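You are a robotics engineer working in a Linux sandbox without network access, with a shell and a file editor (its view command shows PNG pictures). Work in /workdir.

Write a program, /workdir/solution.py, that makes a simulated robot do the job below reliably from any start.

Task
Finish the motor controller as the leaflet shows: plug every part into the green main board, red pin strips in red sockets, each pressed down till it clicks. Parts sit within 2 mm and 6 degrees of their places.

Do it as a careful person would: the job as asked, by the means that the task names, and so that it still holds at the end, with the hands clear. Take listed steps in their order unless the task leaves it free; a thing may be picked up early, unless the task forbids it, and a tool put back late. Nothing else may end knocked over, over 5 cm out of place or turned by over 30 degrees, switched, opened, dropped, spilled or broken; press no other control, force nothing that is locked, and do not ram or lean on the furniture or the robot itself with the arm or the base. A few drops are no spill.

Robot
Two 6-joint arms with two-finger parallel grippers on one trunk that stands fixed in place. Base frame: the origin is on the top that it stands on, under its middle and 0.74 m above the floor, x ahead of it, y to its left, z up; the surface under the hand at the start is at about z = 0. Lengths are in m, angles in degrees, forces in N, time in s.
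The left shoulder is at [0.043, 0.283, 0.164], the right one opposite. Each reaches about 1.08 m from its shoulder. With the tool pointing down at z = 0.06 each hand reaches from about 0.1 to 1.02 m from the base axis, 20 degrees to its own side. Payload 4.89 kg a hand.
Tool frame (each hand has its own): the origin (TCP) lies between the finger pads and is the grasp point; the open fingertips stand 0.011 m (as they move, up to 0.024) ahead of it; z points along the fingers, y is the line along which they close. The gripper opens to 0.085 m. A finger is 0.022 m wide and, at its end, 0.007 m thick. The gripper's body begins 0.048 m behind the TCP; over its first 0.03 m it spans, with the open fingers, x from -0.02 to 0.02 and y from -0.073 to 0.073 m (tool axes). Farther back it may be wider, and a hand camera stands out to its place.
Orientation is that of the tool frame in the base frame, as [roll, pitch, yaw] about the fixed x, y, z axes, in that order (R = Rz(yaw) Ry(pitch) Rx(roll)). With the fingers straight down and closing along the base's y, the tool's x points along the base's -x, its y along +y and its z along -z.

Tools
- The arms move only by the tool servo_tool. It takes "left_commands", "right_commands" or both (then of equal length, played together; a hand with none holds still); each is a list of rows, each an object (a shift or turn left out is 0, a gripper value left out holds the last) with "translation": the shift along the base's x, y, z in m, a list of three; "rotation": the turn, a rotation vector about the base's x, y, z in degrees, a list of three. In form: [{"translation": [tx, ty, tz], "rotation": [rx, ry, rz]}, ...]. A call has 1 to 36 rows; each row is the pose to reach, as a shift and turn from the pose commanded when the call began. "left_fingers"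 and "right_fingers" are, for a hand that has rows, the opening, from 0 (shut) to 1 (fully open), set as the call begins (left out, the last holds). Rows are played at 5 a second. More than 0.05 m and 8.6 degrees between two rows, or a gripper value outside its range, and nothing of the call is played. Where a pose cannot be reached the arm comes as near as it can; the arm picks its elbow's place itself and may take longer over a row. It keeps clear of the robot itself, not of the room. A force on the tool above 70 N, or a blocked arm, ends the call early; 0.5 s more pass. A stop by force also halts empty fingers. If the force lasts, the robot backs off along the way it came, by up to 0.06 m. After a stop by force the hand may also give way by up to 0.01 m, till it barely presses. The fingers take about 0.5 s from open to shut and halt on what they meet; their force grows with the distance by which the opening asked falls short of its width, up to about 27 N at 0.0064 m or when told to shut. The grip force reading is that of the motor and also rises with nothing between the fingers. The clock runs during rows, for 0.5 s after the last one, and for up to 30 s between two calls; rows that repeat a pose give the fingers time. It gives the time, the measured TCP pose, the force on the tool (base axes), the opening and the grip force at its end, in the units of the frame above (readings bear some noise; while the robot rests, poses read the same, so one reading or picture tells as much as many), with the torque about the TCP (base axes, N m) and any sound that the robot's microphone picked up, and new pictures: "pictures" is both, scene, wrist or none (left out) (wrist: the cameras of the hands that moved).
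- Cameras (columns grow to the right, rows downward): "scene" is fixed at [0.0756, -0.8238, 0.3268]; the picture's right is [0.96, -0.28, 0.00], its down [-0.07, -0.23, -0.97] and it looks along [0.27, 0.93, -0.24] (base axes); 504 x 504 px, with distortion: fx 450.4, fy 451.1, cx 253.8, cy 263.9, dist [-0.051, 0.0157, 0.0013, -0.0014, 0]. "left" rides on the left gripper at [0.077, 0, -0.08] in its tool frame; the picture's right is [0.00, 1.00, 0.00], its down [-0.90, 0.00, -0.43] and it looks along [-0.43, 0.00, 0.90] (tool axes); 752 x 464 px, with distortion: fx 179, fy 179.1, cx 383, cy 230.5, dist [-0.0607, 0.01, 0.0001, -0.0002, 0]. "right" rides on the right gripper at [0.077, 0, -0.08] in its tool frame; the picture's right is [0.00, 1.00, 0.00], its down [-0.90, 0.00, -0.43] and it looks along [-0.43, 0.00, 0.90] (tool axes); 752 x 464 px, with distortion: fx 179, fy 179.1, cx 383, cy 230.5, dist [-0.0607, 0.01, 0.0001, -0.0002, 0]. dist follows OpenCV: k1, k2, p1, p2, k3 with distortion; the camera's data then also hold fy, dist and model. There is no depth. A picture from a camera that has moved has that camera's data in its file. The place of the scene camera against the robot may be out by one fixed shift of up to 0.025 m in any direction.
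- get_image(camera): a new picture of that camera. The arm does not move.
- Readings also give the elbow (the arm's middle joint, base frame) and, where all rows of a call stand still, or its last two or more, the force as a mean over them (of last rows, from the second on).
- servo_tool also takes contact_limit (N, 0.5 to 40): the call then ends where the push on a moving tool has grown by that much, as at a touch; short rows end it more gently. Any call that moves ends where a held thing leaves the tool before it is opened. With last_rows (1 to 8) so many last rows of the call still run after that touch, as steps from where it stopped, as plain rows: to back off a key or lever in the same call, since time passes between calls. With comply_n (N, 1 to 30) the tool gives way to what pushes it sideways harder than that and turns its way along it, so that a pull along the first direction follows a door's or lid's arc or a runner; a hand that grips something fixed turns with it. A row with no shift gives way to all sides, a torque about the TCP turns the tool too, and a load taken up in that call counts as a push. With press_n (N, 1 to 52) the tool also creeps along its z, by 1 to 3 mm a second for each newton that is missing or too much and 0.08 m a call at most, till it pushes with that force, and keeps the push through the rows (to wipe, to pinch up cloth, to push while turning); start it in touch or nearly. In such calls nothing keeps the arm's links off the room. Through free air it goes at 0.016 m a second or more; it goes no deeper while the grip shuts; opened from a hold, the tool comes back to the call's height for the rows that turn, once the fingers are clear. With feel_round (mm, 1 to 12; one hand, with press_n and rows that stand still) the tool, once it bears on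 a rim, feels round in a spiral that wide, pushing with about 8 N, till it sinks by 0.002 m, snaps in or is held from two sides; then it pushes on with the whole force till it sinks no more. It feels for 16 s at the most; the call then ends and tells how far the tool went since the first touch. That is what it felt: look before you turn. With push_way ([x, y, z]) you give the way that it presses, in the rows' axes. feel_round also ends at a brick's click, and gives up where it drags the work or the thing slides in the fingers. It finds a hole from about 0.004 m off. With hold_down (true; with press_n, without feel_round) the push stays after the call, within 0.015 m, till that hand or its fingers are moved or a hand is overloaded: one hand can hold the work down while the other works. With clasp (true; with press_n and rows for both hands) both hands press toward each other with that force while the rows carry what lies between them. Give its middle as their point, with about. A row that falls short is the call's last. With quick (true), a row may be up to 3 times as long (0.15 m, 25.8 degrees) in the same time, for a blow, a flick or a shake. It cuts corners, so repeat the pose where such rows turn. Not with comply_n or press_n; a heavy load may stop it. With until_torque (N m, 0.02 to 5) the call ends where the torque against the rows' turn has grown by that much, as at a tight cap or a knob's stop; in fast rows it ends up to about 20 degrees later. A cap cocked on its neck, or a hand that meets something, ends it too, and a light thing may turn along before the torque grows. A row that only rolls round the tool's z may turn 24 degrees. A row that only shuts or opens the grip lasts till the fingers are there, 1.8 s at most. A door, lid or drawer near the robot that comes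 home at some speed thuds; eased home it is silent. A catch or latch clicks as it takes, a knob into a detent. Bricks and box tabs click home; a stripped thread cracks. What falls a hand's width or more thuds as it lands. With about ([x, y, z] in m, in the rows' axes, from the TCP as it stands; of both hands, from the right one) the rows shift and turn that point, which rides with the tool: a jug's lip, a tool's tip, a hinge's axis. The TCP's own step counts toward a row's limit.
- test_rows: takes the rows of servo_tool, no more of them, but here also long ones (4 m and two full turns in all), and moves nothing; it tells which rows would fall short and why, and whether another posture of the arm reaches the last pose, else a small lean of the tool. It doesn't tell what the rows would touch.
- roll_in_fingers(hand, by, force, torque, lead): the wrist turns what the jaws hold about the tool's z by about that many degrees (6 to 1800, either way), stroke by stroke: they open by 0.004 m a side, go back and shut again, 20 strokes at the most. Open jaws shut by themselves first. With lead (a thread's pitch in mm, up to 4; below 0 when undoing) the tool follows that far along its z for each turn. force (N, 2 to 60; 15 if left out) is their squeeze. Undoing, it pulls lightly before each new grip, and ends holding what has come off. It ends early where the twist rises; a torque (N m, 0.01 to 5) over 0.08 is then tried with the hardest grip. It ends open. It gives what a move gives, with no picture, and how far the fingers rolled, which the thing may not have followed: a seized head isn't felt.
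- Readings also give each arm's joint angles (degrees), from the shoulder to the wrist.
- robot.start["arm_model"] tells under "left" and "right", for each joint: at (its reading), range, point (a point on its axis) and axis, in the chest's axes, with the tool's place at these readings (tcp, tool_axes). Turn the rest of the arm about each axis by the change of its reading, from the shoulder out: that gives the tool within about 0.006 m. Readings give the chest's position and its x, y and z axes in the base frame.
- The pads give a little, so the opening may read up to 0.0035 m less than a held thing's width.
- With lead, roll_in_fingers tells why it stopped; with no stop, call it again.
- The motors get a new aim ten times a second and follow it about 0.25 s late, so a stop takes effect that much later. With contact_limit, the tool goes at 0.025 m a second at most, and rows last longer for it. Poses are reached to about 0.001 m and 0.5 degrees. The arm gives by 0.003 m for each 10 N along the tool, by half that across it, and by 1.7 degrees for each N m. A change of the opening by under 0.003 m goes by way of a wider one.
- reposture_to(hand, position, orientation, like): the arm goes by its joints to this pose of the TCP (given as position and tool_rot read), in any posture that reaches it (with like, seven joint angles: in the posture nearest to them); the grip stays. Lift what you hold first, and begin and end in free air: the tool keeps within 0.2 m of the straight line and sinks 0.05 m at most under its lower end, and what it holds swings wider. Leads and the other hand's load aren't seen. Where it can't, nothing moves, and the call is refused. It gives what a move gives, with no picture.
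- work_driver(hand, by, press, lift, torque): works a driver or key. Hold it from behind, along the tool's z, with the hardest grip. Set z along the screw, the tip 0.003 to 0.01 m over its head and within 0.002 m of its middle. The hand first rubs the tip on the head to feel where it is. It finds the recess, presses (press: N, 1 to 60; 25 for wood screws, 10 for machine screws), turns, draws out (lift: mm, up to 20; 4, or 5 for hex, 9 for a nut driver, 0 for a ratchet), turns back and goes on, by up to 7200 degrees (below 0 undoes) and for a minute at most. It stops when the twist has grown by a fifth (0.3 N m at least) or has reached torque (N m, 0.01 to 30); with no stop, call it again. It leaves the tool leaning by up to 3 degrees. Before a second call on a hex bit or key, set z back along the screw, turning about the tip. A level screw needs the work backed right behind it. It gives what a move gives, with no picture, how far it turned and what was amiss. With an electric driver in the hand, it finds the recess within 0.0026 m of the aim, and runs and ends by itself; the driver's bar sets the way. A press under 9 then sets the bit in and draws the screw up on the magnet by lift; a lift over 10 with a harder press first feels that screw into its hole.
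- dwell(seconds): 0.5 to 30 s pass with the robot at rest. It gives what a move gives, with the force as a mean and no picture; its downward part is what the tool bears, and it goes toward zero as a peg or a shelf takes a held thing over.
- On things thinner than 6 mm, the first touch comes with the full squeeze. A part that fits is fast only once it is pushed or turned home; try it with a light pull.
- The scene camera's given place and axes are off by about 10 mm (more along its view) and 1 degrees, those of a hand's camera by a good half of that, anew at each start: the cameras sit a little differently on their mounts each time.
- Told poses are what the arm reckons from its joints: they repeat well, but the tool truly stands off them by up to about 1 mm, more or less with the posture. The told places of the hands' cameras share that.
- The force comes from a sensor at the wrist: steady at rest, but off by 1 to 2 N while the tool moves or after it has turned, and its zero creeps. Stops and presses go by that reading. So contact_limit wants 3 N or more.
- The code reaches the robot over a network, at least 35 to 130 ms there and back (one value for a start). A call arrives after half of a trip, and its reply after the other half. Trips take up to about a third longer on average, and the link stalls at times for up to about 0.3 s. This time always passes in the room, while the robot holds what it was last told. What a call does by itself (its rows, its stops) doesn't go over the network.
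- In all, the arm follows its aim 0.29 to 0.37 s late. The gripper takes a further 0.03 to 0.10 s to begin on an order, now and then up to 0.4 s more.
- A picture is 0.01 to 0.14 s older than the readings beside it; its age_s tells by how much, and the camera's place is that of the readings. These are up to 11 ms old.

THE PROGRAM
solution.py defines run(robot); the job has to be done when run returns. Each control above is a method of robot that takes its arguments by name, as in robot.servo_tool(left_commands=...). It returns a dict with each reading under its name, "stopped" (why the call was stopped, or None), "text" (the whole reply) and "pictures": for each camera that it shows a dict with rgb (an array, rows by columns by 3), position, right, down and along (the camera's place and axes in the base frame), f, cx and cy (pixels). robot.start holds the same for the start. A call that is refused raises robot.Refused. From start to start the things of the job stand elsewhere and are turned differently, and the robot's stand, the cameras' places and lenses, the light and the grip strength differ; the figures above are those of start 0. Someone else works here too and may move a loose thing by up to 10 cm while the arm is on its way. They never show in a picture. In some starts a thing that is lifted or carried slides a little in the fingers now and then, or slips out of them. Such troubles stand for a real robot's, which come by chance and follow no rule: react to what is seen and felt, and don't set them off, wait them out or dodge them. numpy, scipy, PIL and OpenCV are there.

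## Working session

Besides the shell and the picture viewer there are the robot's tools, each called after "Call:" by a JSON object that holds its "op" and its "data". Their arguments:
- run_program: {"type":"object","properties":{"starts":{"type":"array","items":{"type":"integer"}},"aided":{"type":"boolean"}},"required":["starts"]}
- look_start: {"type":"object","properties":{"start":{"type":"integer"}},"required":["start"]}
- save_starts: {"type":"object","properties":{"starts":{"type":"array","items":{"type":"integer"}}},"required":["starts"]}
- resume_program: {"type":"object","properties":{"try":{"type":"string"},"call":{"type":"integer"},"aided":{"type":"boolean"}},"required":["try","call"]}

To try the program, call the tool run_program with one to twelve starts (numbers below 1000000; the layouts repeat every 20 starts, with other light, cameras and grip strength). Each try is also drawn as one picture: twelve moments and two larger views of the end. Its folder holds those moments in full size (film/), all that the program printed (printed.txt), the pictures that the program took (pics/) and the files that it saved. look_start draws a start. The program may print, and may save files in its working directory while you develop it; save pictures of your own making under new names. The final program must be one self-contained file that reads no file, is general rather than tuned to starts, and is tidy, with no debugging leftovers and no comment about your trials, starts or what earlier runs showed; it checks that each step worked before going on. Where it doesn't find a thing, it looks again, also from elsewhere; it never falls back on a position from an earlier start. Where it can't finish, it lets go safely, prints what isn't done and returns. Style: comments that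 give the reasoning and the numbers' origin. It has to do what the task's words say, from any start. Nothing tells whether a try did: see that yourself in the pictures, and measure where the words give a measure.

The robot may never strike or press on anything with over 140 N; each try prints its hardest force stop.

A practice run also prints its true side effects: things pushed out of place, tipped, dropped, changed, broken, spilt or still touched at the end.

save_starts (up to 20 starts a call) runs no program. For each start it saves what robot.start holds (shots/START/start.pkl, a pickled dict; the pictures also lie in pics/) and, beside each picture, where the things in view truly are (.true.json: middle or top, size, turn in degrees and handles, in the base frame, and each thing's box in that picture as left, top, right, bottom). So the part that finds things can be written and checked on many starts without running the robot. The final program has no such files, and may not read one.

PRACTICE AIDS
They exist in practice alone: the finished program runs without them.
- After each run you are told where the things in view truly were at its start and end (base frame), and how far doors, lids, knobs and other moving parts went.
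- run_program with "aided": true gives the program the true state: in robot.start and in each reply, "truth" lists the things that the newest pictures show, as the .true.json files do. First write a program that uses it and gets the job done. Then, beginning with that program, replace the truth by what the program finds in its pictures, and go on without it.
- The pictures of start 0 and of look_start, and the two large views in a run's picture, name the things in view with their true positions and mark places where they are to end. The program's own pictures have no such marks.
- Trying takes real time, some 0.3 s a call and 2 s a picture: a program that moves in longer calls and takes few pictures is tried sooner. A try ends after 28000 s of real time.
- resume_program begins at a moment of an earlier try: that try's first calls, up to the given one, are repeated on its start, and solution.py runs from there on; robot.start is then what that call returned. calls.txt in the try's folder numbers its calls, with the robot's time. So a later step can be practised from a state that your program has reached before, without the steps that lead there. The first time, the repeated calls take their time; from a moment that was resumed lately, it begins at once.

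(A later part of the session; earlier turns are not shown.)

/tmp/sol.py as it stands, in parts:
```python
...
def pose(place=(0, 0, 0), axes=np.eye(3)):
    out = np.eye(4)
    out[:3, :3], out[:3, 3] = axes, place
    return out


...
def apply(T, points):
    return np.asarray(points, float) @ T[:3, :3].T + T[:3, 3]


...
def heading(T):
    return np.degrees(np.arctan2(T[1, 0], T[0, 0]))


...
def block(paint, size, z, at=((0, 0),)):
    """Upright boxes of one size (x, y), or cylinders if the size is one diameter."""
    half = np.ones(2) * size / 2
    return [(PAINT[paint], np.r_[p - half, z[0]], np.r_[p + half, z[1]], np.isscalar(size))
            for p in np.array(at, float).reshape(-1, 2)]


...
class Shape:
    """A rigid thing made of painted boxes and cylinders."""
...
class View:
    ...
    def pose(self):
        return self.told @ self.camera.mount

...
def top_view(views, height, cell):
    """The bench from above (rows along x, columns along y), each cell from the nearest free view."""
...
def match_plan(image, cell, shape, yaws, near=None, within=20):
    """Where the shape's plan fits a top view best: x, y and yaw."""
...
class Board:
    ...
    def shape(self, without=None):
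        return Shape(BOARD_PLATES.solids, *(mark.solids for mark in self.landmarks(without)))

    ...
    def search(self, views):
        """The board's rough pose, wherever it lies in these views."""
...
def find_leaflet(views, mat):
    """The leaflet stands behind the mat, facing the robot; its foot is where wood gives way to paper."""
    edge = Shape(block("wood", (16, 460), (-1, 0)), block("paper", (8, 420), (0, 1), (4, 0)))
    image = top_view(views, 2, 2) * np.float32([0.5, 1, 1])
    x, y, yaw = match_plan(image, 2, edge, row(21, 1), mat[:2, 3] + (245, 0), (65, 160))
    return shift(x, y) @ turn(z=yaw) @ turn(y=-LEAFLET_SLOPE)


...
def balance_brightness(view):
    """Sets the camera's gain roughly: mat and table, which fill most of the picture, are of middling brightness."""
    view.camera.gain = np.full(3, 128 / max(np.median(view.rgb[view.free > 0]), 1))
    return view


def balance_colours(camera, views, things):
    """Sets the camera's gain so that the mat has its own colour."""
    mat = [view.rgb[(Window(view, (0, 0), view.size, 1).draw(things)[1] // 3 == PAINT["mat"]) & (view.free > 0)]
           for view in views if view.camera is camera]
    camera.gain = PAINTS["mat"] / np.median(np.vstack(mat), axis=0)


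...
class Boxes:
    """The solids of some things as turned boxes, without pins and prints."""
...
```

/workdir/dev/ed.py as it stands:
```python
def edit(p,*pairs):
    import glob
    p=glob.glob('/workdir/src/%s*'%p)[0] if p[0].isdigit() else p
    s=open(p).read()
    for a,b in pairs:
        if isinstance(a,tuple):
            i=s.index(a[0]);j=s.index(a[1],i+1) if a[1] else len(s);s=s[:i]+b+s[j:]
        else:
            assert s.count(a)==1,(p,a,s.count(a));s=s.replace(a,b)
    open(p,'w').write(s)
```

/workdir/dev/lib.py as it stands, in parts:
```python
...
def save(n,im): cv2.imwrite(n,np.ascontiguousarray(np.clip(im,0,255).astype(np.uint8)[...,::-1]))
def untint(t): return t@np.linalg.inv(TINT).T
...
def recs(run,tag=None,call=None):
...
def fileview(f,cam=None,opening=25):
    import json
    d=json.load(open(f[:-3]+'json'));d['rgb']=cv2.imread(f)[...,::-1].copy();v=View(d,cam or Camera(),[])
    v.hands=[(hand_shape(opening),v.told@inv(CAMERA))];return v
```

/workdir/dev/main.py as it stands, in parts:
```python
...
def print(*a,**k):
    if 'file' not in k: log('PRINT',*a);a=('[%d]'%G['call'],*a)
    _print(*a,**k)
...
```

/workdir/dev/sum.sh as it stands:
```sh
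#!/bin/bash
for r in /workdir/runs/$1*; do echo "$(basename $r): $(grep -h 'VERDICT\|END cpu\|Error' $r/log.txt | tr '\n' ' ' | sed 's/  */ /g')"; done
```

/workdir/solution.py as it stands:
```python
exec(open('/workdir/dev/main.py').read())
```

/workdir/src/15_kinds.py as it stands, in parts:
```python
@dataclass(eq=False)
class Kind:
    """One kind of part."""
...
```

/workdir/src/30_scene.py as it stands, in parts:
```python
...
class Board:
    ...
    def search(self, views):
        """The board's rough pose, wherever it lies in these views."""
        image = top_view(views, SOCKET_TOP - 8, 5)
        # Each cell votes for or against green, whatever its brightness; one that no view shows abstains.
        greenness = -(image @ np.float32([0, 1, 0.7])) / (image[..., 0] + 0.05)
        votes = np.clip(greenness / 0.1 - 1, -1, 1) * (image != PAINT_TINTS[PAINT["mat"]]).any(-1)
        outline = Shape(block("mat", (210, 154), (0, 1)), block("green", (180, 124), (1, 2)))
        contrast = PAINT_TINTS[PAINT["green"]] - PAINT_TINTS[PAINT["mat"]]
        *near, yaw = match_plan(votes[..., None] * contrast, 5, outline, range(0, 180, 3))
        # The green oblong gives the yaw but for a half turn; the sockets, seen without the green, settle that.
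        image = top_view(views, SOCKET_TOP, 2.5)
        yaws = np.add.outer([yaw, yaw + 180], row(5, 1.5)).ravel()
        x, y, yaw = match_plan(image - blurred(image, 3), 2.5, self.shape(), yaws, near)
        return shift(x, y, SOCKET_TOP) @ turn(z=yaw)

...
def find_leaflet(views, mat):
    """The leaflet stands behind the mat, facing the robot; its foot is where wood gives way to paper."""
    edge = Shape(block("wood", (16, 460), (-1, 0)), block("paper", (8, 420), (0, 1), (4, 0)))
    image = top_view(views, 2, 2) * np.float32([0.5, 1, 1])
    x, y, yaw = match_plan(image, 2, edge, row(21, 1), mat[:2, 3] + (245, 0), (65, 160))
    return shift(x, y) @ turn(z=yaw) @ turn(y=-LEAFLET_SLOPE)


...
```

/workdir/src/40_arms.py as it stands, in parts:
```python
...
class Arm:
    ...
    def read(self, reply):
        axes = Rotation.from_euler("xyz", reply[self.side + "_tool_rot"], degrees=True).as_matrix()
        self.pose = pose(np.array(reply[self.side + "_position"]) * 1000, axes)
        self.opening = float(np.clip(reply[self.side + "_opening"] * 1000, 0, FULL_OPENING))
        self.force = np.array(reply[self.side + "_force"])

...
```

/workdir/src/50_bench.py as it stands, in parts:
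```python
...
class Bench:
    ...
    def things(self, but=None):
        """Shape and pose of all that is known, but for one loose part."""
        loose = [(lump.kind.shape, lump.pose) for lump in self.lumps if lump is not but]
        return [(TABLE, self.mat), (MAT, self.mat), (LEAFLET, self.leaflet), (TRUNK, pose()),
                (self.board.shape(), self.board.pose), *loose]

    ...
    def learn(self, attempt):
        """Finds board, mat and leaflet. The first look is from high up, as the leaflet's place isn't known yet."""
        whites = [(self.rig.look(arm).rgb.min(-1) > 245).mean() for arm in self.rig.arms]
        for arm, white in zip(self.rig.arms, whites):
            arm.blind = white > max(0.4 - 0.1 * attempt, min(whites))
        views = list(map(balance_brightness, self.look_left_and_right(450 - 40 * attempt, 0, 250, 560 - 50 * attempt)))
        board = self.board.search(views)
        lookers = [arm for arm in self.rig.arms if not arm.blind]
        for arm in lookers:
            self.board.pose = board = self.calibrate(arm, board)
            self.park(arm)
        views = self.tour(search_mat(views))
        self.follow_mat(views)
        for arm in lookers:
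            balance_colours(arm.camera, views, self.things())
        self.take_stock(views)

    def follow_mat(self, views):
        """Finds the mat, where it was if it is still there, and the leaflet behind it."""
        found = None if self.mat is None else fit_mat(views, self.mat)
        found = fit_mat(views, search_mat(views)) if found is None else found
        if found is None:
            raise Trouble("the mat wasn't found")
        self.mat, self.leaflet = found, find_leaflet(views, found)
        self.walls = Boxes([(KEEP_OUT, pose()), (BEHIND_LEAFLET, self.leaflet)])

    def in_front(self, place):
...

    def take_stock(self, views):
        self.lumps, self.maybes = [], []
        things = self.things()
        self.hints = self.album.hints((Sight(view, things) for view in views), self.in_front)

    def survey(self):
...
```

Call:
{"op": "run_program", "data": {"starts": [70,78,81,90,80,87,89], "aided": true}}

```text
start 70: the program ran to its end; ended at 940 s after 490 calls; force stops 0; side effects: none; picture: runs/032_start70/film.png
truly, at the start (base frame, m): green main board middle [0.222, 0.062, 0.021], turned 178.0 degrees; purple stepper driver middle [0.411, 0.204, 0.019], turned -87.0 degrees; purple stepper driver middle [0.296, 0.353, 0.019], turned -82.0 degrees; purple stepper driver middle [0.309, 0.242, 0.019], turned 111.0 degrees; purple stepper driver middle [0.237, 0.212, 0.019], turned 138.0 degrees; blue processor board middle [0.368, 0.413, 0.007], turned -101.0 degrees; black radio module middle [0.386, 0.104, 0.015], turned -16.0 degrees; black relay middle [0.391, -0.178, 0.024], turned 100.0 degrees; red blade fuse middle [0.166, -0.212, 0.01], turned -127.0 degrees; yellow blade fuse middle [0.343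, -0.162, 0.01], turned -17.0 degrees; orange terminal block middle [0.29, -0.084, 0.019], turned 140.0 degrees; white buzzer middle [0.214, -0.142, 0.017], turned -109.0 degrees; motor controller leaflet middle [0.57, 0.03, 0.133], turned -90.0 degrees; grey work mat middle [0.275, 0.03, 0.013], turned -90.0 degrees
truly, at the end (base frame, m): green main board middle [0.222, 0.062, 0.021], turned 178.0 degrees; purple stepper driver middle [0.201, 0.029, 0.038], turned 178.0 degrees; purple stepper driver middle [0.161, 0.031, 0.038], turned 178.0 degrees; purple stepper driver middle [0.281, 0.027, 0.038], turned 178.0 degrees; purple stepper driver middle [0.241, 0.028, 0.038], turned 179.0 degrees; blue processor board middle [0.271, 0.065, 0.034], turned 178.0 degrees; black radio module middle [0.208, 0.067, 0.033], turned 178.0 degrees; black relay middle [0.162, 0.068, 0.043], turned 178.0 degrees; red blade fuse middle [0.281, 0.102, 0.036], turned -2.0 degrees; yellow blade fuse middle [0.239, 0.103, 0.036], turned -2.0 degrees; orange terminal block middle [0.173, 0.105, 0.038], turned 178.0 degrees; white buzzer middle [0.206, 0.104, 0.036], turned 177.0 degrees
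[319] yellow blade fuse: it can't be brought to its socket as it is held
[489] All parts are plugged in.

start 78: the program ran to its end; ended at 883 s after 467 calls; force stops 0; side effects: none; picture: runs/032_start78/film.png
truly, at the start (base frame, m): green main board middle [0.237, -0.145, 0.021], turned 132.0 degrees; purple stepper driver middle [0.441, 0.067, 0.019], turned -110.0 degrees; purple stepper driver middle [0.323, 0.01, 0.019], turned -90.0 degrees; purple stepper driver middle [0.438, 0.266, 0.011], turned 70.0 degrees; purple stepper driver middle [0.421, 0.207, 0.019], turned 65.0 degrees; blue processor board middle [0.401, -0.059, 0.015], turned 136.0 degrees; black radio module middle [0.475, 0.208, 0.015], turned 116.0 degrees; black relay middle [0.314, -0.478, 0.012], turned -35.0 degrees; red blade fuse middle [0.462, -0.42, 0.01], turned -177.0 degrees; yellow blade fuse middle [0.476, -0.126, 0.01], turned -151.0 degrees; orange terminal block middle [0.427, -0.167, 0.019], turned -145.0 degrees; white buzzer middle [0.419, -0.113, 0.017], turned -48.0 degrees; motor controller leaflet middle [0.613, -0.096, 0.133], turned -92.0 degrees; grey work mat middle [0.325, -0.12, 0.013], turned -90.0 degrees
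truly, at the end (base frame, m): green main board middle [0.237, -0.145, 0.021], turned 132.0 degrees; purple stepper driver middle [0.173, -0.123, 0.038], turned 132.0 degrees; purple stepper driver middle [0.226, -0.182, 0.038], turned 132.0 degrees; purple stepper driver middle [0.253, -0.212, 0.038], turned 132.0 degrees; purple stepper driver middle [0.199, -0.153, 0.038], turned 132.0 degrees; blue processor board middle [0.274, -0.178, 0.034], turned 132.0 degrees; black radio module middle [0.232, -0.132, 0.033], turned 132.0 degrees; black relay middle [0.201, -0.097, 0.043], turned 132.0 degrees; red blade fuse middle [0.307, -0.161, 0.036], turned -48.0 degrees; yellow blade fuse middle [0.279, -0.13, 0.036], turned -49.0 degrees; orange terminal block middle [0.235, -0.08, 0.038], turned 132.0 degrees; white buzzer middle [0.257, -0.105, 0.036], turned -48.0 degrees
[55] stepper driver: the stepper driver slipped out of the fingers
[466] All parts are plugged in.

start 81: the program ran to its end; ended at 871 s after 473 calls; force stops 0; side effects: none; picture: runs/032_start81/film.png
truly, at the start (base frame, m): green main board middle [0.327, 0.124, 0.021], turned -89.0 degrees; purple stepper driver middle [0.207, 0.259, 0.019], turned 10.0 degrees; purple stepper driver middle [0.278, 0.264, 0.019], turned 55.0 degrees; purple stepper driver middle [0.445, -0.019, 0.019], turned 166.0 degrees; purple stepper driver middle [0.475, 0.391, 0.019], turned -8.0 degrees; blue processor board middle [0.342, 0.428, 0.015], turned 127.0 degrees; black radio module middle [0.504, 0.209, 0.01], turned -180.0 degrees; black relay middle [0.263, -0.121, 0.016], turned 179.0 degrees; red blade fuse middle [0.197, -0.056, 0.01], turned 32.0 degrees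; yellow blade fuse middle [0.37, -0.094, 0.01], turned 138.0 degrees; orange terminal block middle [0.216, 0.166, 0.019], turned -139.0 degrees; white buzzer middle [0.181, 0.043, 0.017], turned -42.0 degrees; motor controller leaflet middle [0.609, 0.124, 0.133], turned -90.0 degrees; grey work mat middle [0.322, 0.124, 0.013], turned -89.0 degrees
truly, at the end (base frame, m): green main board middle [0.327, 0.124, 0.021], turned -90.0 degrees; purple stepper driver middle [0.36, 0.184, 0.038], turned -90.0 degrees; purple stepper driver middle [0.36, 0.144, 0.038], turned -90.0 degrees; purple stepper driver middle [0.36, 0.064, 0.038], turned -90.0 degrees; purple stepper driver middle [0.36, 0.104, 0.038], turned -90.0 degrees; blue processor board middle [0.322, 0.173, 0.034], turned -90.0 degrees; black radio module middle [0.322, 0.11, 0.033], turned -90.0 degrees; black relay middle [0.323, 0.064, 0.043], turned -89.0 degrees; red blade fuse middle [0.285, 0.182, 0.036], turned -90.0 degrees; yellow blade fuse middle [0.285, 0.139, 0.036], turned 90.0 degrees; orange terminal block middle [0.285, 0.074, 0.038], turned -90.0 degrees; white buzzer middle [0.285, 0.107, 0.036], turned -89.0 degrees
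[472] All parts are plugged in.

start 90: the program ran to its end; ended at 944 s after 512 calls; force stops 1, the hardest at 70 N; side effects: none; picture: runs/032_start90/film.png
truly, at the start (base frame, m): green main board middle [0.222, 0.062, 0.021], turned 178.0 degrees; purple stepper driver middle [0.411, 0.204, 0.019], turned -87.0 degrees; purple stepper driver middle [0.296, 0.353, 0.019], turned -82.0 degrees; purple stepper driver middle [0.309, 0.242, 0.019], turned 111.0 degrees; purple stepper driver middle [0.237, 0.212, 0.019], turned 138.0 degrees; blue processor board middle [0.368, 0.413, 0.007], turned -101.0 degrees; black radio module middle [0.386, 0.104, 0.015], turned -16.0 degrees; black relay middle [0.391, -0.178, 0.024], turned 100.0 degrees; red blade fuse middle [0.166, -0.212, 0.01], turned -127.0 degrees; yellow blade fuse middle [0.343, -0.162, 0.01], turned -17.0 degrees; orange terminal block middle [0.29, -0.084, 0.019], turned 140.0 degrees; white buzzer middle [0.214, -0.142, 0.017], turned -109.0 degrees; motor controller leaflet middle [0.57, 0.03, 0.133], turned -90.0 degrees; grey work mat middle [0.275, 0.03, 0.013], turned -90.0 degrees
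truly, at the end (base frame, m): green main board middle [0.222, 0.062, 0.021], turned 178.0 degrees; purple stepper driver middle [0.241, 0.028, 0.038], turned 178.0 degrees; purple stepper driver middle [0.161, 0.031, 0.038], turned 178.0 degrees; purple stepper driver middle [0.281, 0.027, 0.038], turned 178.0 degrees; purple stepper driver middle [0.201, 0.03, 0.038], turned 178.0 degrees; blue processor board middle [0.271, 0.065, 0.034], turned 178.0 degrees; black radio module middle [0.208, 0.067, 0.033], turned 178.0 degrees; black relay middle [0.162, 0.069, 0.043], turned 178.0 degrees; red blade fuse middle [0.282, 0.102, 0.036], turned -2.0 degrees; yellow blade fuse middle [0.239, 0.103, 0.036], turned -2.0 degrees; orange terminal block middle [0.173, 0.106, 0.038], turned 178.0 degrees; white buzzer middle [0.206, 0.104, 0.036], turned -3.0 degrees
[238] relay: the arm was stopped: stopped in row 13 (right hand): the force on the tool passed its limit at 70 N (the readings are from after the stop); the commanded pose is now the measured one
[343] yellow blade fuse: it can't be brought to its socket as it is held
[511] All parts are plugged in.

start 80: the program ran to its end; ended at 881 s after 458 calls; force stops 0; side effects: none; picture: runs/032_start80/film.png
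truly, at the start (base frame, m): green main board middle [0.213, -0.005, 0.021], turned 88.0 degrees; purple stepper driver middle [0.46, 0.251, 0.019], turned 95.0 degrees; purple stepper driver middle [0.429, -0.139, 0.019], turned -72.0 degrees; blue processor board middle [0.46, 0.015, 0.015], turned 55.0 degrees; black radio module middle [0.474, 0.11, 0.015], turned 95.0 degrees; black relay middle [0.396, 0.078, 0.016], turned -180.0 degrees; red blade fuse middle [0.334, -0.159, 0.01], turned -4.0 degrees; yellow blade fuse middle [0.314, -0.339, 0.01], turned 71.0 degrees; orange terminal block middle [0.207, -0.314, 0.019], turned -76.0 degrees; white buzzer middle [0.327, -0.235, 0.017], turned 93.0 degrees; motor controller leaflet middle [0.62, -0.02, 0.133], turned -90.0 degrees
truly, at the end (base frame, m): green main board middle [0.213, -0.005, 0.021], turned 88.0 degrees; purple stepper driver middle [0.18, -0.024, 0.038], turned 88.0 degrees; purple stepper driver middle [0.181, 0.016, 0.038], turned 89.0 degrees; purple stepper driver middle [0.182, 0.056, 0.038], turned 88.0 degrees; purple stepper driver middle [0.179, -0.064, 0.038], turned 88.0 degrees; blue processor board middle [0.217, -0.054, 0.034], turned 89.0 degrees; black radio module middle [0.219, 0.009, 0.033], turned 88.0 degrees; black relay middle [0.22, 0.055, 0.043], turned 89.0 degrees; red blade fuse middle [0.254, -0.064, 0.036], turned 89.0 degrees; yellow blade fuse middle [0.255, -0.023, 0.036], turned 88.0 degrees; orange terminal block middle [0.257, 0.044, 0.038], turned 89.0 degrees; white buzzer middle [0.256, 0.011, 0.036], turned 88.0 degrees
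[457] All parts are plugged in.

start 87: the program ran to its end; ended at 874 s after 464 calls; force stops 0; side effects: none; picture: runs/032_start87/film.png
truly, at the start (base frame, m): green main board middle [0.283, 0.09, 0.021], turned -171.0 degrees; purple stepper driver middle [0.418, 0.199, 0.019], turned 134.0 degrees; purple stepper driver middle [0.523, 0.446, 0.019], turned -154.0 degrees; purple stepper driver middle [0.442, 0.036, 0.019], turned 34.0 degrees; purple stepper driver middle [0.296, 0.277, 0.019], turned -67.0 degrees; blue processor board middle [0.25, 0.227, 0.015], turned -112.0 degrees; black radio module middle [0.487, 0.058, 0.015], turned 64.0 degrees; black relay middle [0.481, 0.177, 0.024], turned 135.0 degrees; red blade fuse middle [0.458, -0.185, 0.01], turned -120.0 degrees; yellow blade fuse middle [0.49, -0.116, 0.01], turned -165.0 degrees; orange terminal block middle [0.422, -0.147, 0.019], turned -3.0 degrees; white buzzer middle [0.332, -0.036, 0.017], turned -8.0 degrees; motor controller leaflet middle [0.67, 0.13, 0.133], turned -90.0 degrees; grey work mat middle [0.376, 0.139, 0.013], turned -89.0 degrees
truly, at the end (base frame, m): green main board middle [0.284, 0.089, 0.021], turned -171.0 degrees; purple stepper driver middle [0.309, 0.06, 0.038], turned -171.0 degrees; purple stepper driver middle [0.269, 0.054, 0.038], turned -171.0 degrees; purple stepper driver middle [0.348, 0.066, 0.038], turned -172.0 degrees; purple stepper driver middle [0.23, 0.047, 0.038], turned -171.0 degrees; blue processor board middle [0.331, 0.102, 0.034], turned -171.0 degrees; black radio module middle [0.269, 0.092, 0.033], turned -171.0 degrees; black relay middle [0.224, 0.085, 0.043], turned -171.0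 degrees; red blade fuse middle [0.335, 0.14, 0.036], turned 9.0 degrees; yellow blade fuse middle [0.293, 0.133, 0.036], turned -171.0 degrees; orange terminal block middle [0.228, 0.123, 0.038], turned -171.0 degrees; white buzzer middle [0.261, 0.128, 0.036], turned -172.0 degrees
[192] radio module: it no longer lies where it was
[463] All parts are plugged in.

start 89: the program ran to its end; ended at 1043 s after 522 calls; force stops 0; side effects: none; picture: runs/032_start89/film.png
truly, at the start (base frame, m): green main board middle [0.413, -0.072, 0.021], turned -111.0 degrees; purple stepper driver middle [0.524, 0.234, 0.019], turned 115.0 degrees; purple stepper driver middle [0.5, 0.114, 0.019], turned -47.0 degrees; purple stepper driver middle [0.361, 0.282, 0.011], turned 13.0 degrees; purple stepper driver middle [0.48, 0.321, 0.007], turned -33.0 degrees; blue processor board middle [0.404, 0.107, 0.015], turned -60.0 degrees; black radio module middle [0.175, -0.164, 0.007], turned 158.0 degrees; black relay middle [0.285, 0.032, 0.024], turned -105.0 degrees; red blade fuse middle [0.519, -0.248, 0.01], turned -66.0 degrees; yellow blade fuse middle [0.239, -0.07, 0.01], turned -162.0 degrees; orange terminal block middle [0.207, -0.236, 0.019], turned 58.0 degrees; white buzzer middle [0.369, -0.371, 0.017], turned 161.0 degrees; motor controller leaflet middle [0.661, -0.05, 0.133], turned -90.0 degrees; grey work mat middle [0.375, -0.07, 0.013], turned -90.0 degrees
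truly, at the end (base frame, m): green main board middle [0.413, -0.072, 0.021], turned -111.0 degrees; purple stepper driver middle [0.437, -0.102, 0.038], turned -111.0 degrees; purple stepper driver middle [0.423, -0.14, 0.038], turned -111.0 degrees; purple stepper driver middle [0.451, -0.065, 0.038], turned -111.0 degrees; purple stepper driver middle [0.466, -0.027, 0.038], turned -111.0 degrees; blue processor board middle [0.426, -0.024, 0.034], turned -111.0 degrees; black radio module middle [0.404, -0.083, 0.033], turned -111.0 degrees; black relay middle [0.388, -0.126, 0.043], turned -111.0 degrees; red blade fuse middle [0.395, -0.003, 0.036], turned -111.0 degrees; yellow blade fuse middle [0.38, -0.041, 0.036], turned 68.0 degrees; orange terminal block middle [0.356, -0.104, 0.038], turned -111.0 degrees; white buzzer middle [0.368, -0.073, 0.036], turned 70.0 degrees
[87] stepper driver: it doesn't click down into its socket
[521] All parts are plugged in.
```

```bash
cd /workdir; bash dev/sum.sh 032; sed -n '/FILL relay/,/FILL red/p' runs/032_start90/log.txt | cut -c1-260 | head -24; grep stock runs/032_start90/log.txt; echo; sed -n '/FILL yellow/,/FILL buzz/p' runs/032_start90/log.txt | cut -c1-200 | head -16
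```

```text
032_start70: [490 940] VERDICT ok [490 940] END cpu 124 s, mem 311 MB 
032_start78: [467 883] VERDICT ok [467 883] END cpu 100 s, mem 356 MB 
032_start80: [458 881] VERDICT ok [458 881] END cpu 99 s, mem 367 MB 
032_start81: [473 871] VERDICT ok [473 871] END cpu 111 s, mem 348 MB 
032_start87: [464 874] VERDICT ok [464 874] END cpu 102 s, mem 277 MB 
032_start89: [522 1043] VERDICT ok [522 1043] END cpu 144 s, mem 304 MB 
032_start90: [512 944] VERDICT ok [512 944] END cpu 133 s, mem 312 MB 
[224 401] FILL relay (60, -5)
[238 425]    r  [ 533.5 -149.3   93.4] F [-6.1, -0.3, 1.6] op 28.5 ['stops so far: 1, the hardest at 70 N', 'stopped in row 13 (right hand): the force on the tool passed its limit at 70 N (the readings are from after the stop)']
[238 425] PRINT relay: the arm was stopped: stopped in row 13 (right hand): the force on the tool passed its limit at 70 N (the readings are from after the stop); the commanded pose is now the measured one
[239 426]    r  [ 531.4 -148.3   94.3] F [0.3, -0.3, 0.5] op 32.6 ['stops so far: 1, the hardest at 70 N']
[240 427]    r  [ 532.5 -149.   124.2] F [0.0, -0.4, 0.1] op 32.6 ['stops so far: 1, the hardest at 70 N']
[241 430]    r  [ 479.8 -379.8  440. ] F [-0.9, 0.4, 0.3] op 32.6 ['stops so far: 1, the hardest at 70 N']
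[242 433]    l  [403.8 420.5 160.2] F [0.4, 0.3, -0.4] op 24.8 ['stops so far: 1, the hardest at 70 N']
[242 433]    r  [403.9 -19.  160. ] F [0.4, -0.6, 0.4] op 25.2 ['stops so far: 1, the hardest at 70 N']
[245 436]    l  [294.5 480.2 160.2] F [0.1, 0.1, -0.5] op 24.8 ['stops so far: 1, the hardest at 70 N']
[245 436]    r  [189.2 -19.9 160.2] F [-0.3, 0.0, 0.9] op 25.2 ['stops so far: 1, the hardest at 70 N']
[248 438]    l  [173.7 200.7 159.7] F [0.3, 0.2, -0.5] op 24.8 ['stops so far: 1, the hardest at 70 N']
[248 438]    r  [ 219.1 -238.8  159.9] F [-0.2, 0.0, 0.6] op 25.2 ['stops so far: 1, the hardest at 70 N']
[251 440]    l  [404.  200.9 159.8] F [-0.2, 0.4, -0.5] op 24.8 ['stops so far: 1, the hardest at 70 N']
[251 440]    r  [ 404.2 -239.9  159.7] F [-1.1, 0.3, 0.3] op 25.2 ['stops so far: 1, the hardest at 70 N']
[253 440]   board [220.3  62.   33.4] h178.0 l0.1
[253 440] stock 15 mat [274.2  29.7  -0. ] h-90.0 l0.0 leaf [500.  26.   0.] h2.0 l60.0
[254 447]    r  [ 480.2 -380.   440. ] F [-0.5, 0.6, -0.3] op 25.2 ['stops so far: 1, the hardest at 70 N']
[255 450]    l  [175.4 139.4  92.5] F [-0.1, 0.5, -0.3] op 24.8 ['stops so far: 1, the hardest at 70 N']
[257 452]    l  [190.1  68.8  92.1] F [0.1, 0.2, -0.9] op 24.8 ['stops so far: 1, the hardest at 70 N']
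[259 453]    l  [190.5  -1.2  92.4] F [0.3, 0.4, -0.6] op 24.8 ['stops so far: 1, the hardest at 70 N']
[261 458]    l  [479.7 380.4 440. ] F [0.4, -0.1, -0.3] op 24.8 ['stops so far: 1, the hardest at 70 N']
[262 461]    r  [ 407.1 -243.6   92.6] F [-0.5, -0.7, 0.4] op 25.2 ['stops so far: 1, the hardest at 70 N']
[264 463]    r  [ 407.4 -173.2   91.8] F [-0.6, -0.6, 0.4] op 25.2 ['stops so far: 1, the hardest at 70 N']
[266 465]    r  [ 407.3 -103.5   91.9] F [-0.2, -0.5, 0.3] op 25.2 ['stops so far: 1, the hardest at 70 N']
[40 75] stock 20 mat [274.1  30.7  -0. ] h-90.0 l0.0 leaf [574.  92.   0.] h0.0 l60.0
[253 440] stock 15 mat [274.2  29.7  -0. ] h-90.0 l0.0 leaf [500.  26.   0.] h2.0 l60.0
[360 663] stock 8 mat [274.2  30.4  -0. ] h-90.0 l0.0 leaf [500.  28.   0.] h2.0 l60.0

[335 612] FILL yellow blade fuse (-16, -42)
[335 612]   for_lump Rx19/90[ 0.   2.5 10.8] (-1.5)
[336 625]    l  [479.6 380.2 439.4] F [-2.5, 1.1, -0.2] op 0.0 ['stops so far: 1, the hardest at 70 N']
[337 629]    r  [ 340.2 -166.    61.8] F [-1.4, 3.5, 1.9] op 26.6 ['stops so far: 1, the hardest at 70 N']
[338 629]    confirm like 0.64 [-0.3  0.3  0. ] [-0.1 -0.  -1.1] TRUE d[ 1.7 -0.5 -0.1] y-16 t86 h164 l87
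[339 631]    r {'contact_limit': 5} [ 340.  -166.5   32.4] F [0.1, 0.0, -0.2] op 26.6 ['stops so far: 1, the hardest at 70 N']
[340 632]    r {'contact_limit': 4} [ 340.  -166.5   32.1] F [0.2, 0.2, 0.1] op 26.6 ['stops so far: 1, the hardest at 70 N', 'stopped in row 3 (right hand): TOUCH']
[341 634]    r  [ 340.  -166.4   32.7] F [-0.3, -0.2, 1.5] op 19.2 ['stops so far: 1, the hardest at 70 N']
[342 635]    r  [ 340.1 -166.6   34.7] F [0.1, -0.1, -0.2] op 19.2 ['stops so far: 1, the hardest at 70 N']
[343 636]    r  [ 340.1 -167.9   93. ] F [0.0, -0.3, -0.7] op 19.2 ['stops so far: 1, the hardest at 70 N']
[343 636] PRINT yellow blade fuse: it can't be brought to its socket as it is held
[344 645]    r  [385.    0.4  48.3] F [-0.2, -0.1, 0.1] op 19.2 ['stops so far: 1, the hardest at 70 N']
[345 647]    r {'contact_limit': 4} [384.8  -0.   33.3] F [-0.1, -0.3, 0.3] op 19.2 ['stops so far: 1, the hardest at 70 N']
[346 648]    r  [384.8   0.1  33.3] F [-0.2, -0.3, 0.3] op 23.3 ['stops so far: 1, the hardest at 70 N']
[347 650]    r  [385.4   1.6  63.4] F [-0.2, -0.4, -0.8] op 23.3 ['stops so far: 1, the hardest at 70 N']
[348 654]    r  [ 479.9 -379.8  439.6] F [2.1, -4.7, -2.6] op 23.3 ['stops so far: 1, the hardest at 70 N']
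```

```bash
cd /workdir; cat > dev/t34.py <<'EOF'
import glob,json,re,numpy as np
def true_leaf(s):
    for f in glob.glob(f'/workdir/shots/{s%20}/pics/*.true.json'):
        for t in json.load(open(f))['things']:
            if 'leaflet' in t['name']: return t
if __name__=='__main__':
    print(true_leaf(10));print(true_leaf(18))
    import collections;D=collections.defaultdict(list)
    for f in sorted(glob.glob('/workdir/runs/0[23]*/log.txt')):
        s=int(re.search(r'start(\d+)',f)[1]);t=true_leaf(s)
        if int(f.split('/')[-2][:3])<22: continue
        L=re.findall(r'mat \[ *([-\d.]+) +([-\d.]+).*leaf \[ *([-\d.]+) +([-\d.]+).*?h([-\d.]+)',open(f).read())
        if L: D[s%20,round(t['centre'][0]*1e3-96-float(L[0][0]),-1),round(t['centre'][1]*1e3-float(L[0][1]),-1),t['yaw']+90].append('%d:'%s+' '.join('%d/%d/%d'%(float(x)+96-t['centre'][0]*1e3,float(y)-t['centre'][1]*1e3,float(h)) for _,_,x,y,h in L[:3]))
    for k in sorted(D): print(k,' | '.join(D[k]))
EOF
python3 dev/t34.py | cut -c1-260
```

```text
{'name': 'motor controller leaflet', 'centre': [0.57, 0.03, 0.133], 'size': [0.42, 0.193, 0.265], 'yaw': -90.0, 'tilt': 0, 'foot_top_z': [0.0, 0.265], 'box': [240, 123, 375, 231]}
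{'name': 'motor controller leaflet', 'centre': [0.613, -0.096, 0.133], 'size': [0.42, 0.193, 0.265], 'yaw': -92.0, 'tilt': 0, 'foot_top_z': [0.0, 0.265], 'box': [118, 75, 342, 260]}
(0, 200.0, 10.0, 0.0) 40:2/-2/0 | 60:0/-2/0 0/0/0 | 80:0/0/0
(1, 190.0, -0.0, 0.0) 41:-1/-2/0 -1/-2/0 9/-92/4 | 41:-1/-4/0 -1/-2/0 -1/-2/0 | 61:-1/-2/0 -1/0/0 -1/-2/0 | 81:-1/-4/0
(2, 200.0, -10.0, 0.0) 62:2/0/0 2/-4/0
(3, 200.0, 20.0, 0.0) 63:0/-2/0
(4, 190.0, 10.0, 0.0) 24:94/-80/-2 0/0/0 0/-2/0 | 64:2/2/0 0/2/0 0/0/0
(5, 210.0, 20.0, 0.0) 45:2/-3/1 2/-1/1 2/-1/1 | 45:2/-1/0 | 45:2/-1/0 2/-1/0 2/-1/0 | 65:2/-1/0 2/-1/0 2/-1/0
(6, 190.0, 10.0, 0.0) 46:0/-2/0 0/-2/0 0/-2/0 | 46:0/-2/0 0/-2/0 | 66:0/-2/0 0/0/0
(7, 200.0, -10.0, 0.0) 27:0/0/0 0/-4/0 0/-2/0 | 67:0/-2/0 0/-2/0 | 87:2/-2/0 2/-2/0
(8, 190.0, 20.0, 0.0) 48:0/-6/1 0/-2/1 0/-4/1 | 68:0/-2/0
(9, 190.0, 20.0, 0.0) 49:1/-4/0 1/0/0 1/-2/0 | 69:1/-4/0 1/0/0 1/-2/0 | 89:1/-4/0 1/0/0
(10, 200.0, -0.0, 0.0) 50:0/0/0 0/0/0 0/-2/0 | 50:0/-2/0 0/-2/0 | 70:0/-2/0 0/-2/0 | 70:0/-4/0 0/-2/0 | 90:100/62/0 26/-4/2 26/-2/2
(11, 200.0, 90.0, -1.0) 71:1/2/-1 1/2/-1
(12, 210.0, -20.0, 0.0) 72:0/0/0
(13, 200.0, 50.0, 0.0) 33:105/-101/1 1/1/0 1/1/0 | 73:1/-1/0
(14, 200.0, 0.0, 0.0) 14:0/-2/0 | 74:0/0/0
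(15, 190.0, -50.0, 2.0) 15:2/-4/2 2/-4/2 2/-8/2 | 75:2/-2/2 2/-4/2
(16, 190.0, 20.0, 2.0) 76:1/-1/2 1/-1/2 1/-3/2
(17, 190.0, 10.0, 0.0) 57:0/-2/0 0/0/0 0/-2/0 | 77:2/-4/0 2/0/0 0/-2/0 | 77:2/-4/0 2/0/0
(18, 190.0, 20.0, -2.0) 58:-1/-2/-1 | 78:1/0/-2 1/4/-2 1/2/-2 | 78:1/0/-2 1/4/-2
(19, 200.0, 0.0, 0.0) 19:0/-2/0 | 39:0/-2/0 0/-2/0 | 79:0/-2/0 0/-2/0 0/-2/0 | 59:2/0/0 2/0/0
```

```bash
cd /workdir; ls -d runs/*start24 runs/*start33 runs/*start41; cat > dev/t35.py <<'EOF'
exec(open('/workdir/dev/lib.py').read())
ims=[]
for run in ['032_start90',sorted(glob.glob('runs/*start24'))[-1][5:],sorted(glob.glob('runs/*start33'))[-1][5:]]:
    c,(views,things),t=next(recs(run,'stock'));mat=things[0][1];L=things[2][1]
    N=find_leaflet(views,mat);print(run,L[:2,3],N[:2,3],[v.camera.gain for v in views[:2]])
    im=np.clip(untint(top_view(views,2,2)),0,255).astype(np.uint8).copy()
    for T,col in ((L,(255,0,0)),):
        p=((apply(T,[[0,-210,0],[0,210,0]])[:,:2]-BENCH[0])/2).astype(int)[:,::-1];cv2.line(im,tuple(p[0]),tuple(p[1]),col,1)
    ims.append(cv2.resize(im[:170:-1,::-1],None,fx=1.6,fy=1.6))
save('/tmp/leaf_a.png',np.vstack(ims))
EOF
python3 dev/t35.py
```

```text
runs/024_start24
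runs/024_start33
runs/025_start41
runs/026_start41
032_start90 [574.  92.] [472.  28.] [array([1.06, 1.13, 1.2 ]), array([1.42, 1.41, 1.46])]
024_start24 [618.   0.] [524.  78.] [array([0.75, 0.74, 0.76]), array([1.18, 1.23, 1.33])]
024_start33 [ 678. -122.] [574. -22.] [array([1.09, 1.18, 1.28]), array([1.1 , 1.15, 1.19])]
```

View /tmp/leaf_a.png

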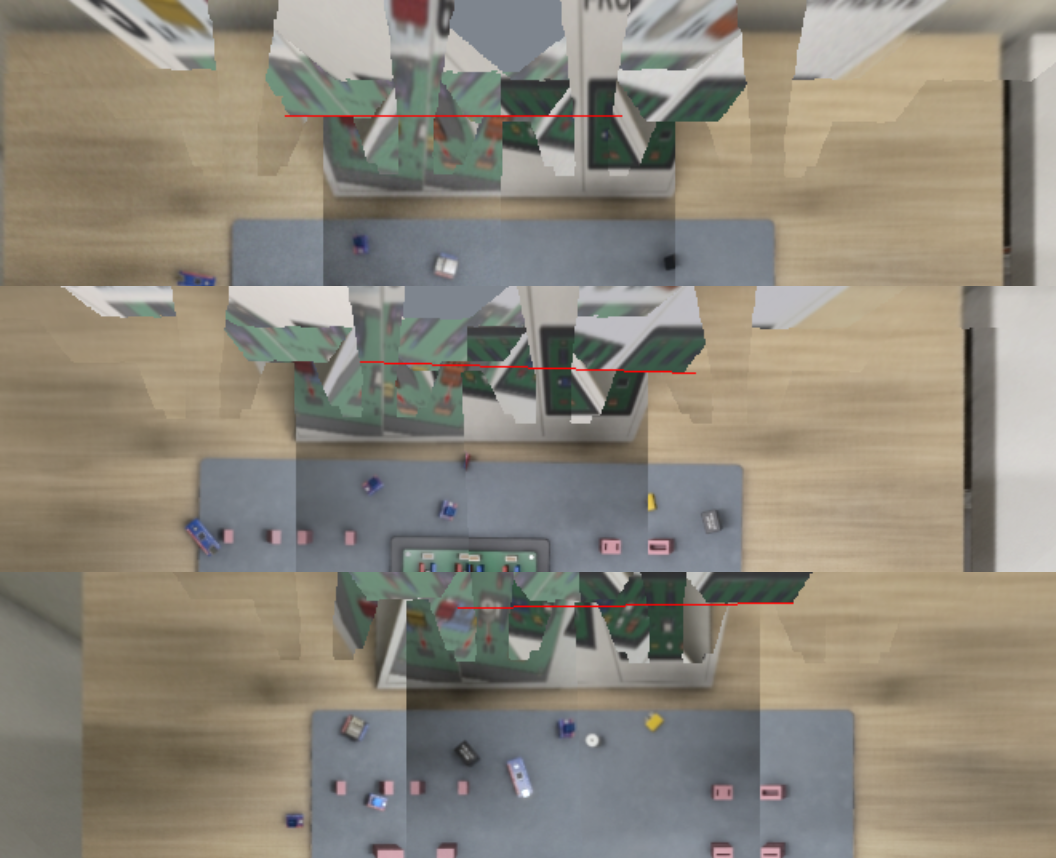

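```bash
cd /workdir; cp -r src /tmp/src_032; python3 - <<'EOF'
exec(open('dev/ed.py').read())
edit('30',
('''@dataclass(eq=False)
class Site:''','''def hue_votes(image, hue, threshold, paint, other):
    """A top view in which each cell votes for one paint or the other, whatever its brightness; unseen cells abstain."""
    strength = image @ np.float32([0, *hue]) / (image[..., 0] + 0.05)
    votes = np.clip(strength / threshold - 1, -1, 1) * (image != PAINT_TINTS[PAINT["mat"]]).any(-1)
    return votes[..., None] * (PAINT_TINTS[PAINT[paint]] - PAINT_TINTS[PAINT[other]])


@dataclass(eq=False)
class Site:'''),
(('''        image = top_view(views, SOCKET_TOP - 8, 5)
''','''        # The green oblong'''),'''        votes = hue_votes(top_view(views, SOCKET_TOP - 8, 5), (-1, -0.7), 0.1, "green", "mat")
        outline = Shape(block("mat", (210, 154), (0, 1)), block("green", (180, 124), (1, 2)))
        *near, yaw = match_plan(votes, 5, outline, range(0, 180, 3))
'''),
('''    image = top_view(views, 2, 2) * np.float32([0.5, 1, 1])
    x, y, yaw = match_plan(image, 2, edge,''','''    votes = hue_votes(top_view(views, 2, 2), (1, -1), 0.28, "wood", "paper")     # halfway between the two
    x, y, yaw = match_plan(votes, 2, edge,'''))
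edit('50',
('''            balance_colours(arm.camera, views, self.things())
''','''            balance_colours(arm.camera, views, [(MAT, self.mat), (self.board.shape(), board)])
'''),
('''where it was if it is still there, and the leaflet behind it."""''','''where it was if it is still there."""'''),
('''        self.mat, self.leaflet = found, find_leaflet(views, found)
        self.walls = Boxes([(KEEP_OUT, pose()), (BEHIND_LEAFLET, self.leaflet)])
''','''        self.mat = found
'''),
('''    def take_stock(self, views):
''','''    def take_stock(self, views):
        """Finds the leaflet, and the places at which loose things seem to lie."""
        self.leaflet = find_leaflet(views, self.mat)
        self.walls = Boxes([(KEEP_OUT, pose()), (BEHIND_LEAFLET, self.leaflet)])
'''))
EOF
cat > dev/t36.py <<'EOF'
exec(open('/workdir/dev/lib.py').read())
__name__='x';exec(open('/workdir/dev/t34.py').read())
runs=[r[14:-8] for r in sorted(glob.glob('/workdir/runs/0[23]*/rec.pkl')) if int(r[14:17])>=22][int(sys.argv[1])::2]
for run in runs:
    o=[]
    try:
      for c,(views,things),t in itertools.islice(recs(run,'stock'),3):
        T=true_leaf(int(run.split('start')[1]));N=find_leaflet(views,things[0][1])
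        o.append('%d/%d/%d'%(N[0,3]+96-T['centre'][0]*1e3,N[1,3]-T['centre'][1]*1e3,round(heading(N))-T['yaw']-90))
    except Exception as e: o.append(repr(e)[:30])
    print(run.split('start')[1]+':',*o,end=' | ')
EOF
python3 dev/t36.py 0 > /tmp/a.txt & python3 dev/t36.py 1 > /tmp/b.txt; wait; cat /tmp/a.txt /tmp/b.txt
```

```text
19: | 14: 0/0/0 | 24: 0/-2/0 0/0/0 0/-2/0 | 33: 1/-1/0 1/1/0 1/1/0 | 40: 2/-2/0 | 45: 2/-3/1 2/-1/1 2/-1/0 | 48: 0/-6/1 0/0/0 0/-4/1 | 50: 0/0/0 0/0/0 0/-2/0 | 41: -1/-4/0 -1/-2/0 1/-2/-1 | 46: 2/-2/0 0/0/0 | 58: 1/0/1 | 63: 0/-2/0 | 60: 0/-2/0 0/0/0 | 67: 0/0/0 0/-2/0 | 69: 1/-4/0 1/0/0 1/-2/0 | 72: | 73: 1/-3/0 | 75: 2/-2/0 2/-4/0 | 77: 2/-4/0 2/0/0 0/-2/0 | 59: 2/0/0 2/0/0 | 65: 2/-3/0 2/-1/0 2/-1/0 | 70: 0/-2/0 0/-4/0 | 78: 1/0/0 1/4/0 1/2/0 | 78: 1/0/0 1/4/0 | 81: -1/-2/0 | 89: 1/-4/0 1/0/0 | 19: KeyError(33) | 15: 2/-2/0 2/-4/0 2/-6/0 | 27: 0/0/0 0/-4/0 0/-2/0 | 39: 0/-2/0 0/-4/0 | 41: -1/-4/0 -1/-2/0 11/-86/2 | 46: 0/-4/0 0/-2/0 0/-2/0 | 49: 1/-4/0 1/0/0 1/-2/0 | 57: 0/-4/0 0/0/0 0/-2/0 | 45: 2/-3/0 | 50: 0/-2/0 0/-2/0 | 62: 2/2/0 2/-2/0 | 45: 34/113/-9 KeyError(59) | 64: 0/0/0 0/2/0 0/-2/0 | 68: 0/-4/0 | 71: 1/2/0 1/0/0 | 72: 0/2/0 | 74: 0/0/0 | 76: 1/-5/0 1/-1/0 1/-3/0 | 79: 0/-2/0 0/-2/0 0/-2/0 | 61: -1/-2/0 -1/0/0 -1/-2/0 | 66: 0/-2/0 0/0/0 | 77: 2/-4/0 2/0/0 | 70: 0/-2/0 0/-2/0 | 80: 0/0/0 | 87: 2/-2/0 2/-4/0 | 90: -2/-2/0 26/-4/2 26/-2/2 | 
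```

```bash
cd /workdir; python3 - <<'EOF'
exec(open('dev/lib.py').read())
fs=sorted(glob.glob('runs/030_start78/pics/*.png'),key=lambda p:int(p.split('/')[-1].split('_')[0]))[3:]
T=Board().search([balance_brightness(fileview(f)) for f in fs[2:4]]);print(T[:3,3],heading(T))
EOF
python3 dev/build.py; cd /tmp && python3 -c "
import runpy;m=runpy.run_path('/workdir/solution.py');print(m['run'])"; cd /workdir; grep -n -i "open(\|truth\|pickle\|trial\|practice\|debug\|TODO\|print(" solution.py; sed -n '/^    def calibrate(self/,/^    def follow_board/p' solution.py; sed -n '/^    def give_way/,/^    def get_ready/p' solution.py
```

```text
[ 240.  -155.    33.1] 132.0
once: []
2192 lines; longest 120 ; >125: 0 >120: 0
<function run at 0x7fc19f1b9b20>
2147:                print(f"{site.kind.name}: {trouble}")
2156:                print(f"first look: {trouble}")
2168:            print(f"last look: {trouble}")
2186:                print(f"clearing the hands: {trouble}")
2188:        print("Not plugged in: " + ", ".join(missing) if missing else "All parts are plugged in.")
    def calibrate(self, arm, board):
        """Learns a camera's mount from the board, seen with the hand turned and leaning; returns the board's pose."""
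        views = []
        for yaw, roll, aside in ((-110, 0, 0), (-60, 22, 50), (-20, 0, -70), (20, -22, 50), (70, 0, 0)):
            frame = shift(*board[:3, 3]) @ turn(x=roll * arm.sign) @ turn(z=yaw * arm.sign)
            with suppress(Trouble):      # three of the five views will do
                self.travel(arm, self.vantage(arm, arm.raised(frame @ tool_down(45, aside, 60))))
                views.append(balance_brightness(self.rig.look(arm)))
        found = calibrate(arm.camera, views, self.board)
        if found is None:
            raise Trouble("the main board wasn't found")
        return found

    def learn(self, attempt):
        """Finds board, mat and leaflet. The first look is from high up, as the leaflet's place isn't known yet."""
        whites = [(self.rig.look(arm).rgb.min(-1) > 245).mean() for arm in self.rig.arms]
        for arm, white in zip(self.rig.arms, whites):
            arm.blind = white > max(0.4 - 0.1 * attempt, min(whites))
        views = list(map(balance_brightness, self.look_left_and_right(450 - 40 * attempt, 0, 250, 560 - 50 * attempt)))
        board = self.board.search(views)
        lookers = [arm for arm in self.rig.arms if not arm.blind]
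        for arm in lookers:
            self.board.pose = board = self.calibrate(arm, board)
            self.park(arm)
        views = self.tour(search_mat(views))
        self.follow_mat(views)
        for arm in lookers:
            balance_colours(arm.camera, views, [(MAT, self.mat), (self.board.shape(), board)])
        self.take_stock(views)

    def follow_mat(self, views):
        """Finds the mat, where it was if it is still there."""
        found = None if self.mat is None else fit_mat(views, self.mat)
        found = fit_mat(views, search_mat(views)) if found is None else found
        if found is None:
            raise Trouble("the mat wasn't found")
        self.mat = found

    def in_front(self, place):
        """Whether a place on the table is in front of the leaflet or beside its foot, and off the robot's own feet."""
        _, across, ahead = apply(inv(self.leaflet), place)
        return ahead > (-45 if abs(across) > LEAFLET.size[1] / 2 else 0) and all(
            span(place, arm.shoulder) > 125 for arm in self.rig.arms)

    def take_stock(self, views):
        """Finds the leaflet, and the places at which loose things seem to lie."""
        self.leaflet = find_leaflet(views, self.mat)
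        self.walls = Boxes([(KEEP_OUT, pose()), (BEHIND_LEAFLET, self.leaflet)])
        self.lumps, self.maybes = [], []
        things = self.things()
        self.hints = self.album.hints((Sight(view, things) for view in views), self.in_front)

    def survey(self):
        """Forgets the loose parts and looks at the whole table anew."""
        for arm in self.rig.arms:
            self.park(arm)
        views = self.tour(self.mat)
        self.follow_mat(views)
        if not self.follow_board(views):
            self.look_at_board()
        self.take_stock(views)

    def follow_board(self, views):
    def give_way(self, arm):
        """Feels its way up, and then toward the middle of the arm's own side, where there is most room."""
        toward = np.add(HANDY, (0, 220 * arm.sign, 0))[:2] - arm.aim[:2, 3]
        for step in ((0, 0, 40), (*toward * 60 / max(np.linalg.norm(toward), 60), 20)):
            with suppress(Trouble):
                self.rig.go(arm, shift(*step) @ arm.aim, contact_limit=TOUCH + 1)

    def recover(self):
        """Ends with both hands empty and out of the way."""
        arms = sorted(self.rig.arms, key=lambda arm: (arm.load is not None, -arm.aim[2, 3]))
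        for arm in arms:
            try:
                self.clear(arm)
            except Trouble:      # the other arm or its own shoulder may hem it in; it has its turn again below
                self.give_way(arm)
        for arm in arms:
            self.clear(arm)

    def bring(self, planner, lump):
        """Takes a loose part to the socket, through as many hands and looks as it needs."""
        arm = self.pick(planner, lump)
        for _ in range(6):
            choice = planner.for_load(arm)
            if choice.taker:
                arm = self.hand_over(planner, choice)
            elif lump.kind.hides_yaw and not arm.load.inspected:
                self.inspect(arm)
            else:
                return self.plug(arm, planner.site)
        raise Trouble("no grip on it suits the socket")

    def clear_socket(self, site):
        """Looks for parts that lie on a socket: returns one of its own kind, and lays others aside."""
        seat = self.board.seat(site)
        self.bench.examine(seat[:3, 3], site.kind)
        for lump in sorted(self.bench.lumps, key=lambda lump: span(lump.place, seat[:3, 3])):
            if Boxes([(lump.kind.shape, lump.pose)]).clearance(site.kind.shape, seat)[0] < 0:
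                if lump.kind is site.kind:
                    return lump
                home = next(other for other in self.board.sites if other.kind is lump.kind)
                self.set_down(self.pick(Planner(self.bench, home), lump))
        return None

    def fill(self, site):
        """Works on one socket till its part is felt to be home; after each setback it takes stock anew."""
        planner, rig, pushed = Planner(self.bench, site), self.rig, False
        rig.clicked, rig.last_held = site.filled, None
        for attempt in range(ATTEMPTS):
            try:
                if self.upset:
                    self.recover()
                    self.bench.survey()
                    self.upset = False
                if not rig.clicked:
                    lump = self.clear_socket(site) if attempt else None
                    lump = lump or self.bench.find(site.kind, rig.last_held)
                    if pushed or not lump.enters(self.board.seat(site)):
                        self.bring(planner, lump)
                        if not rig.clicked and not self.stands_in(site, self.bench.look_at_board(), 3.5):
                            raise Trouble("it doesn't stand right in its socket")
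                    self.bench.forget(lump)
                pushed = site.filled = True
                self.push_home(site)
                self.check_seat(site, site.kind.slack + 0.6 * attempt / ATTEMPTS)
                site.done = True
                return
            except SETBACKS as trouble:
                print(f"{site.kind.name}: {trouble}")
                site.filled, self.upset = rig.clicked, True

    def get_ready(self):
```

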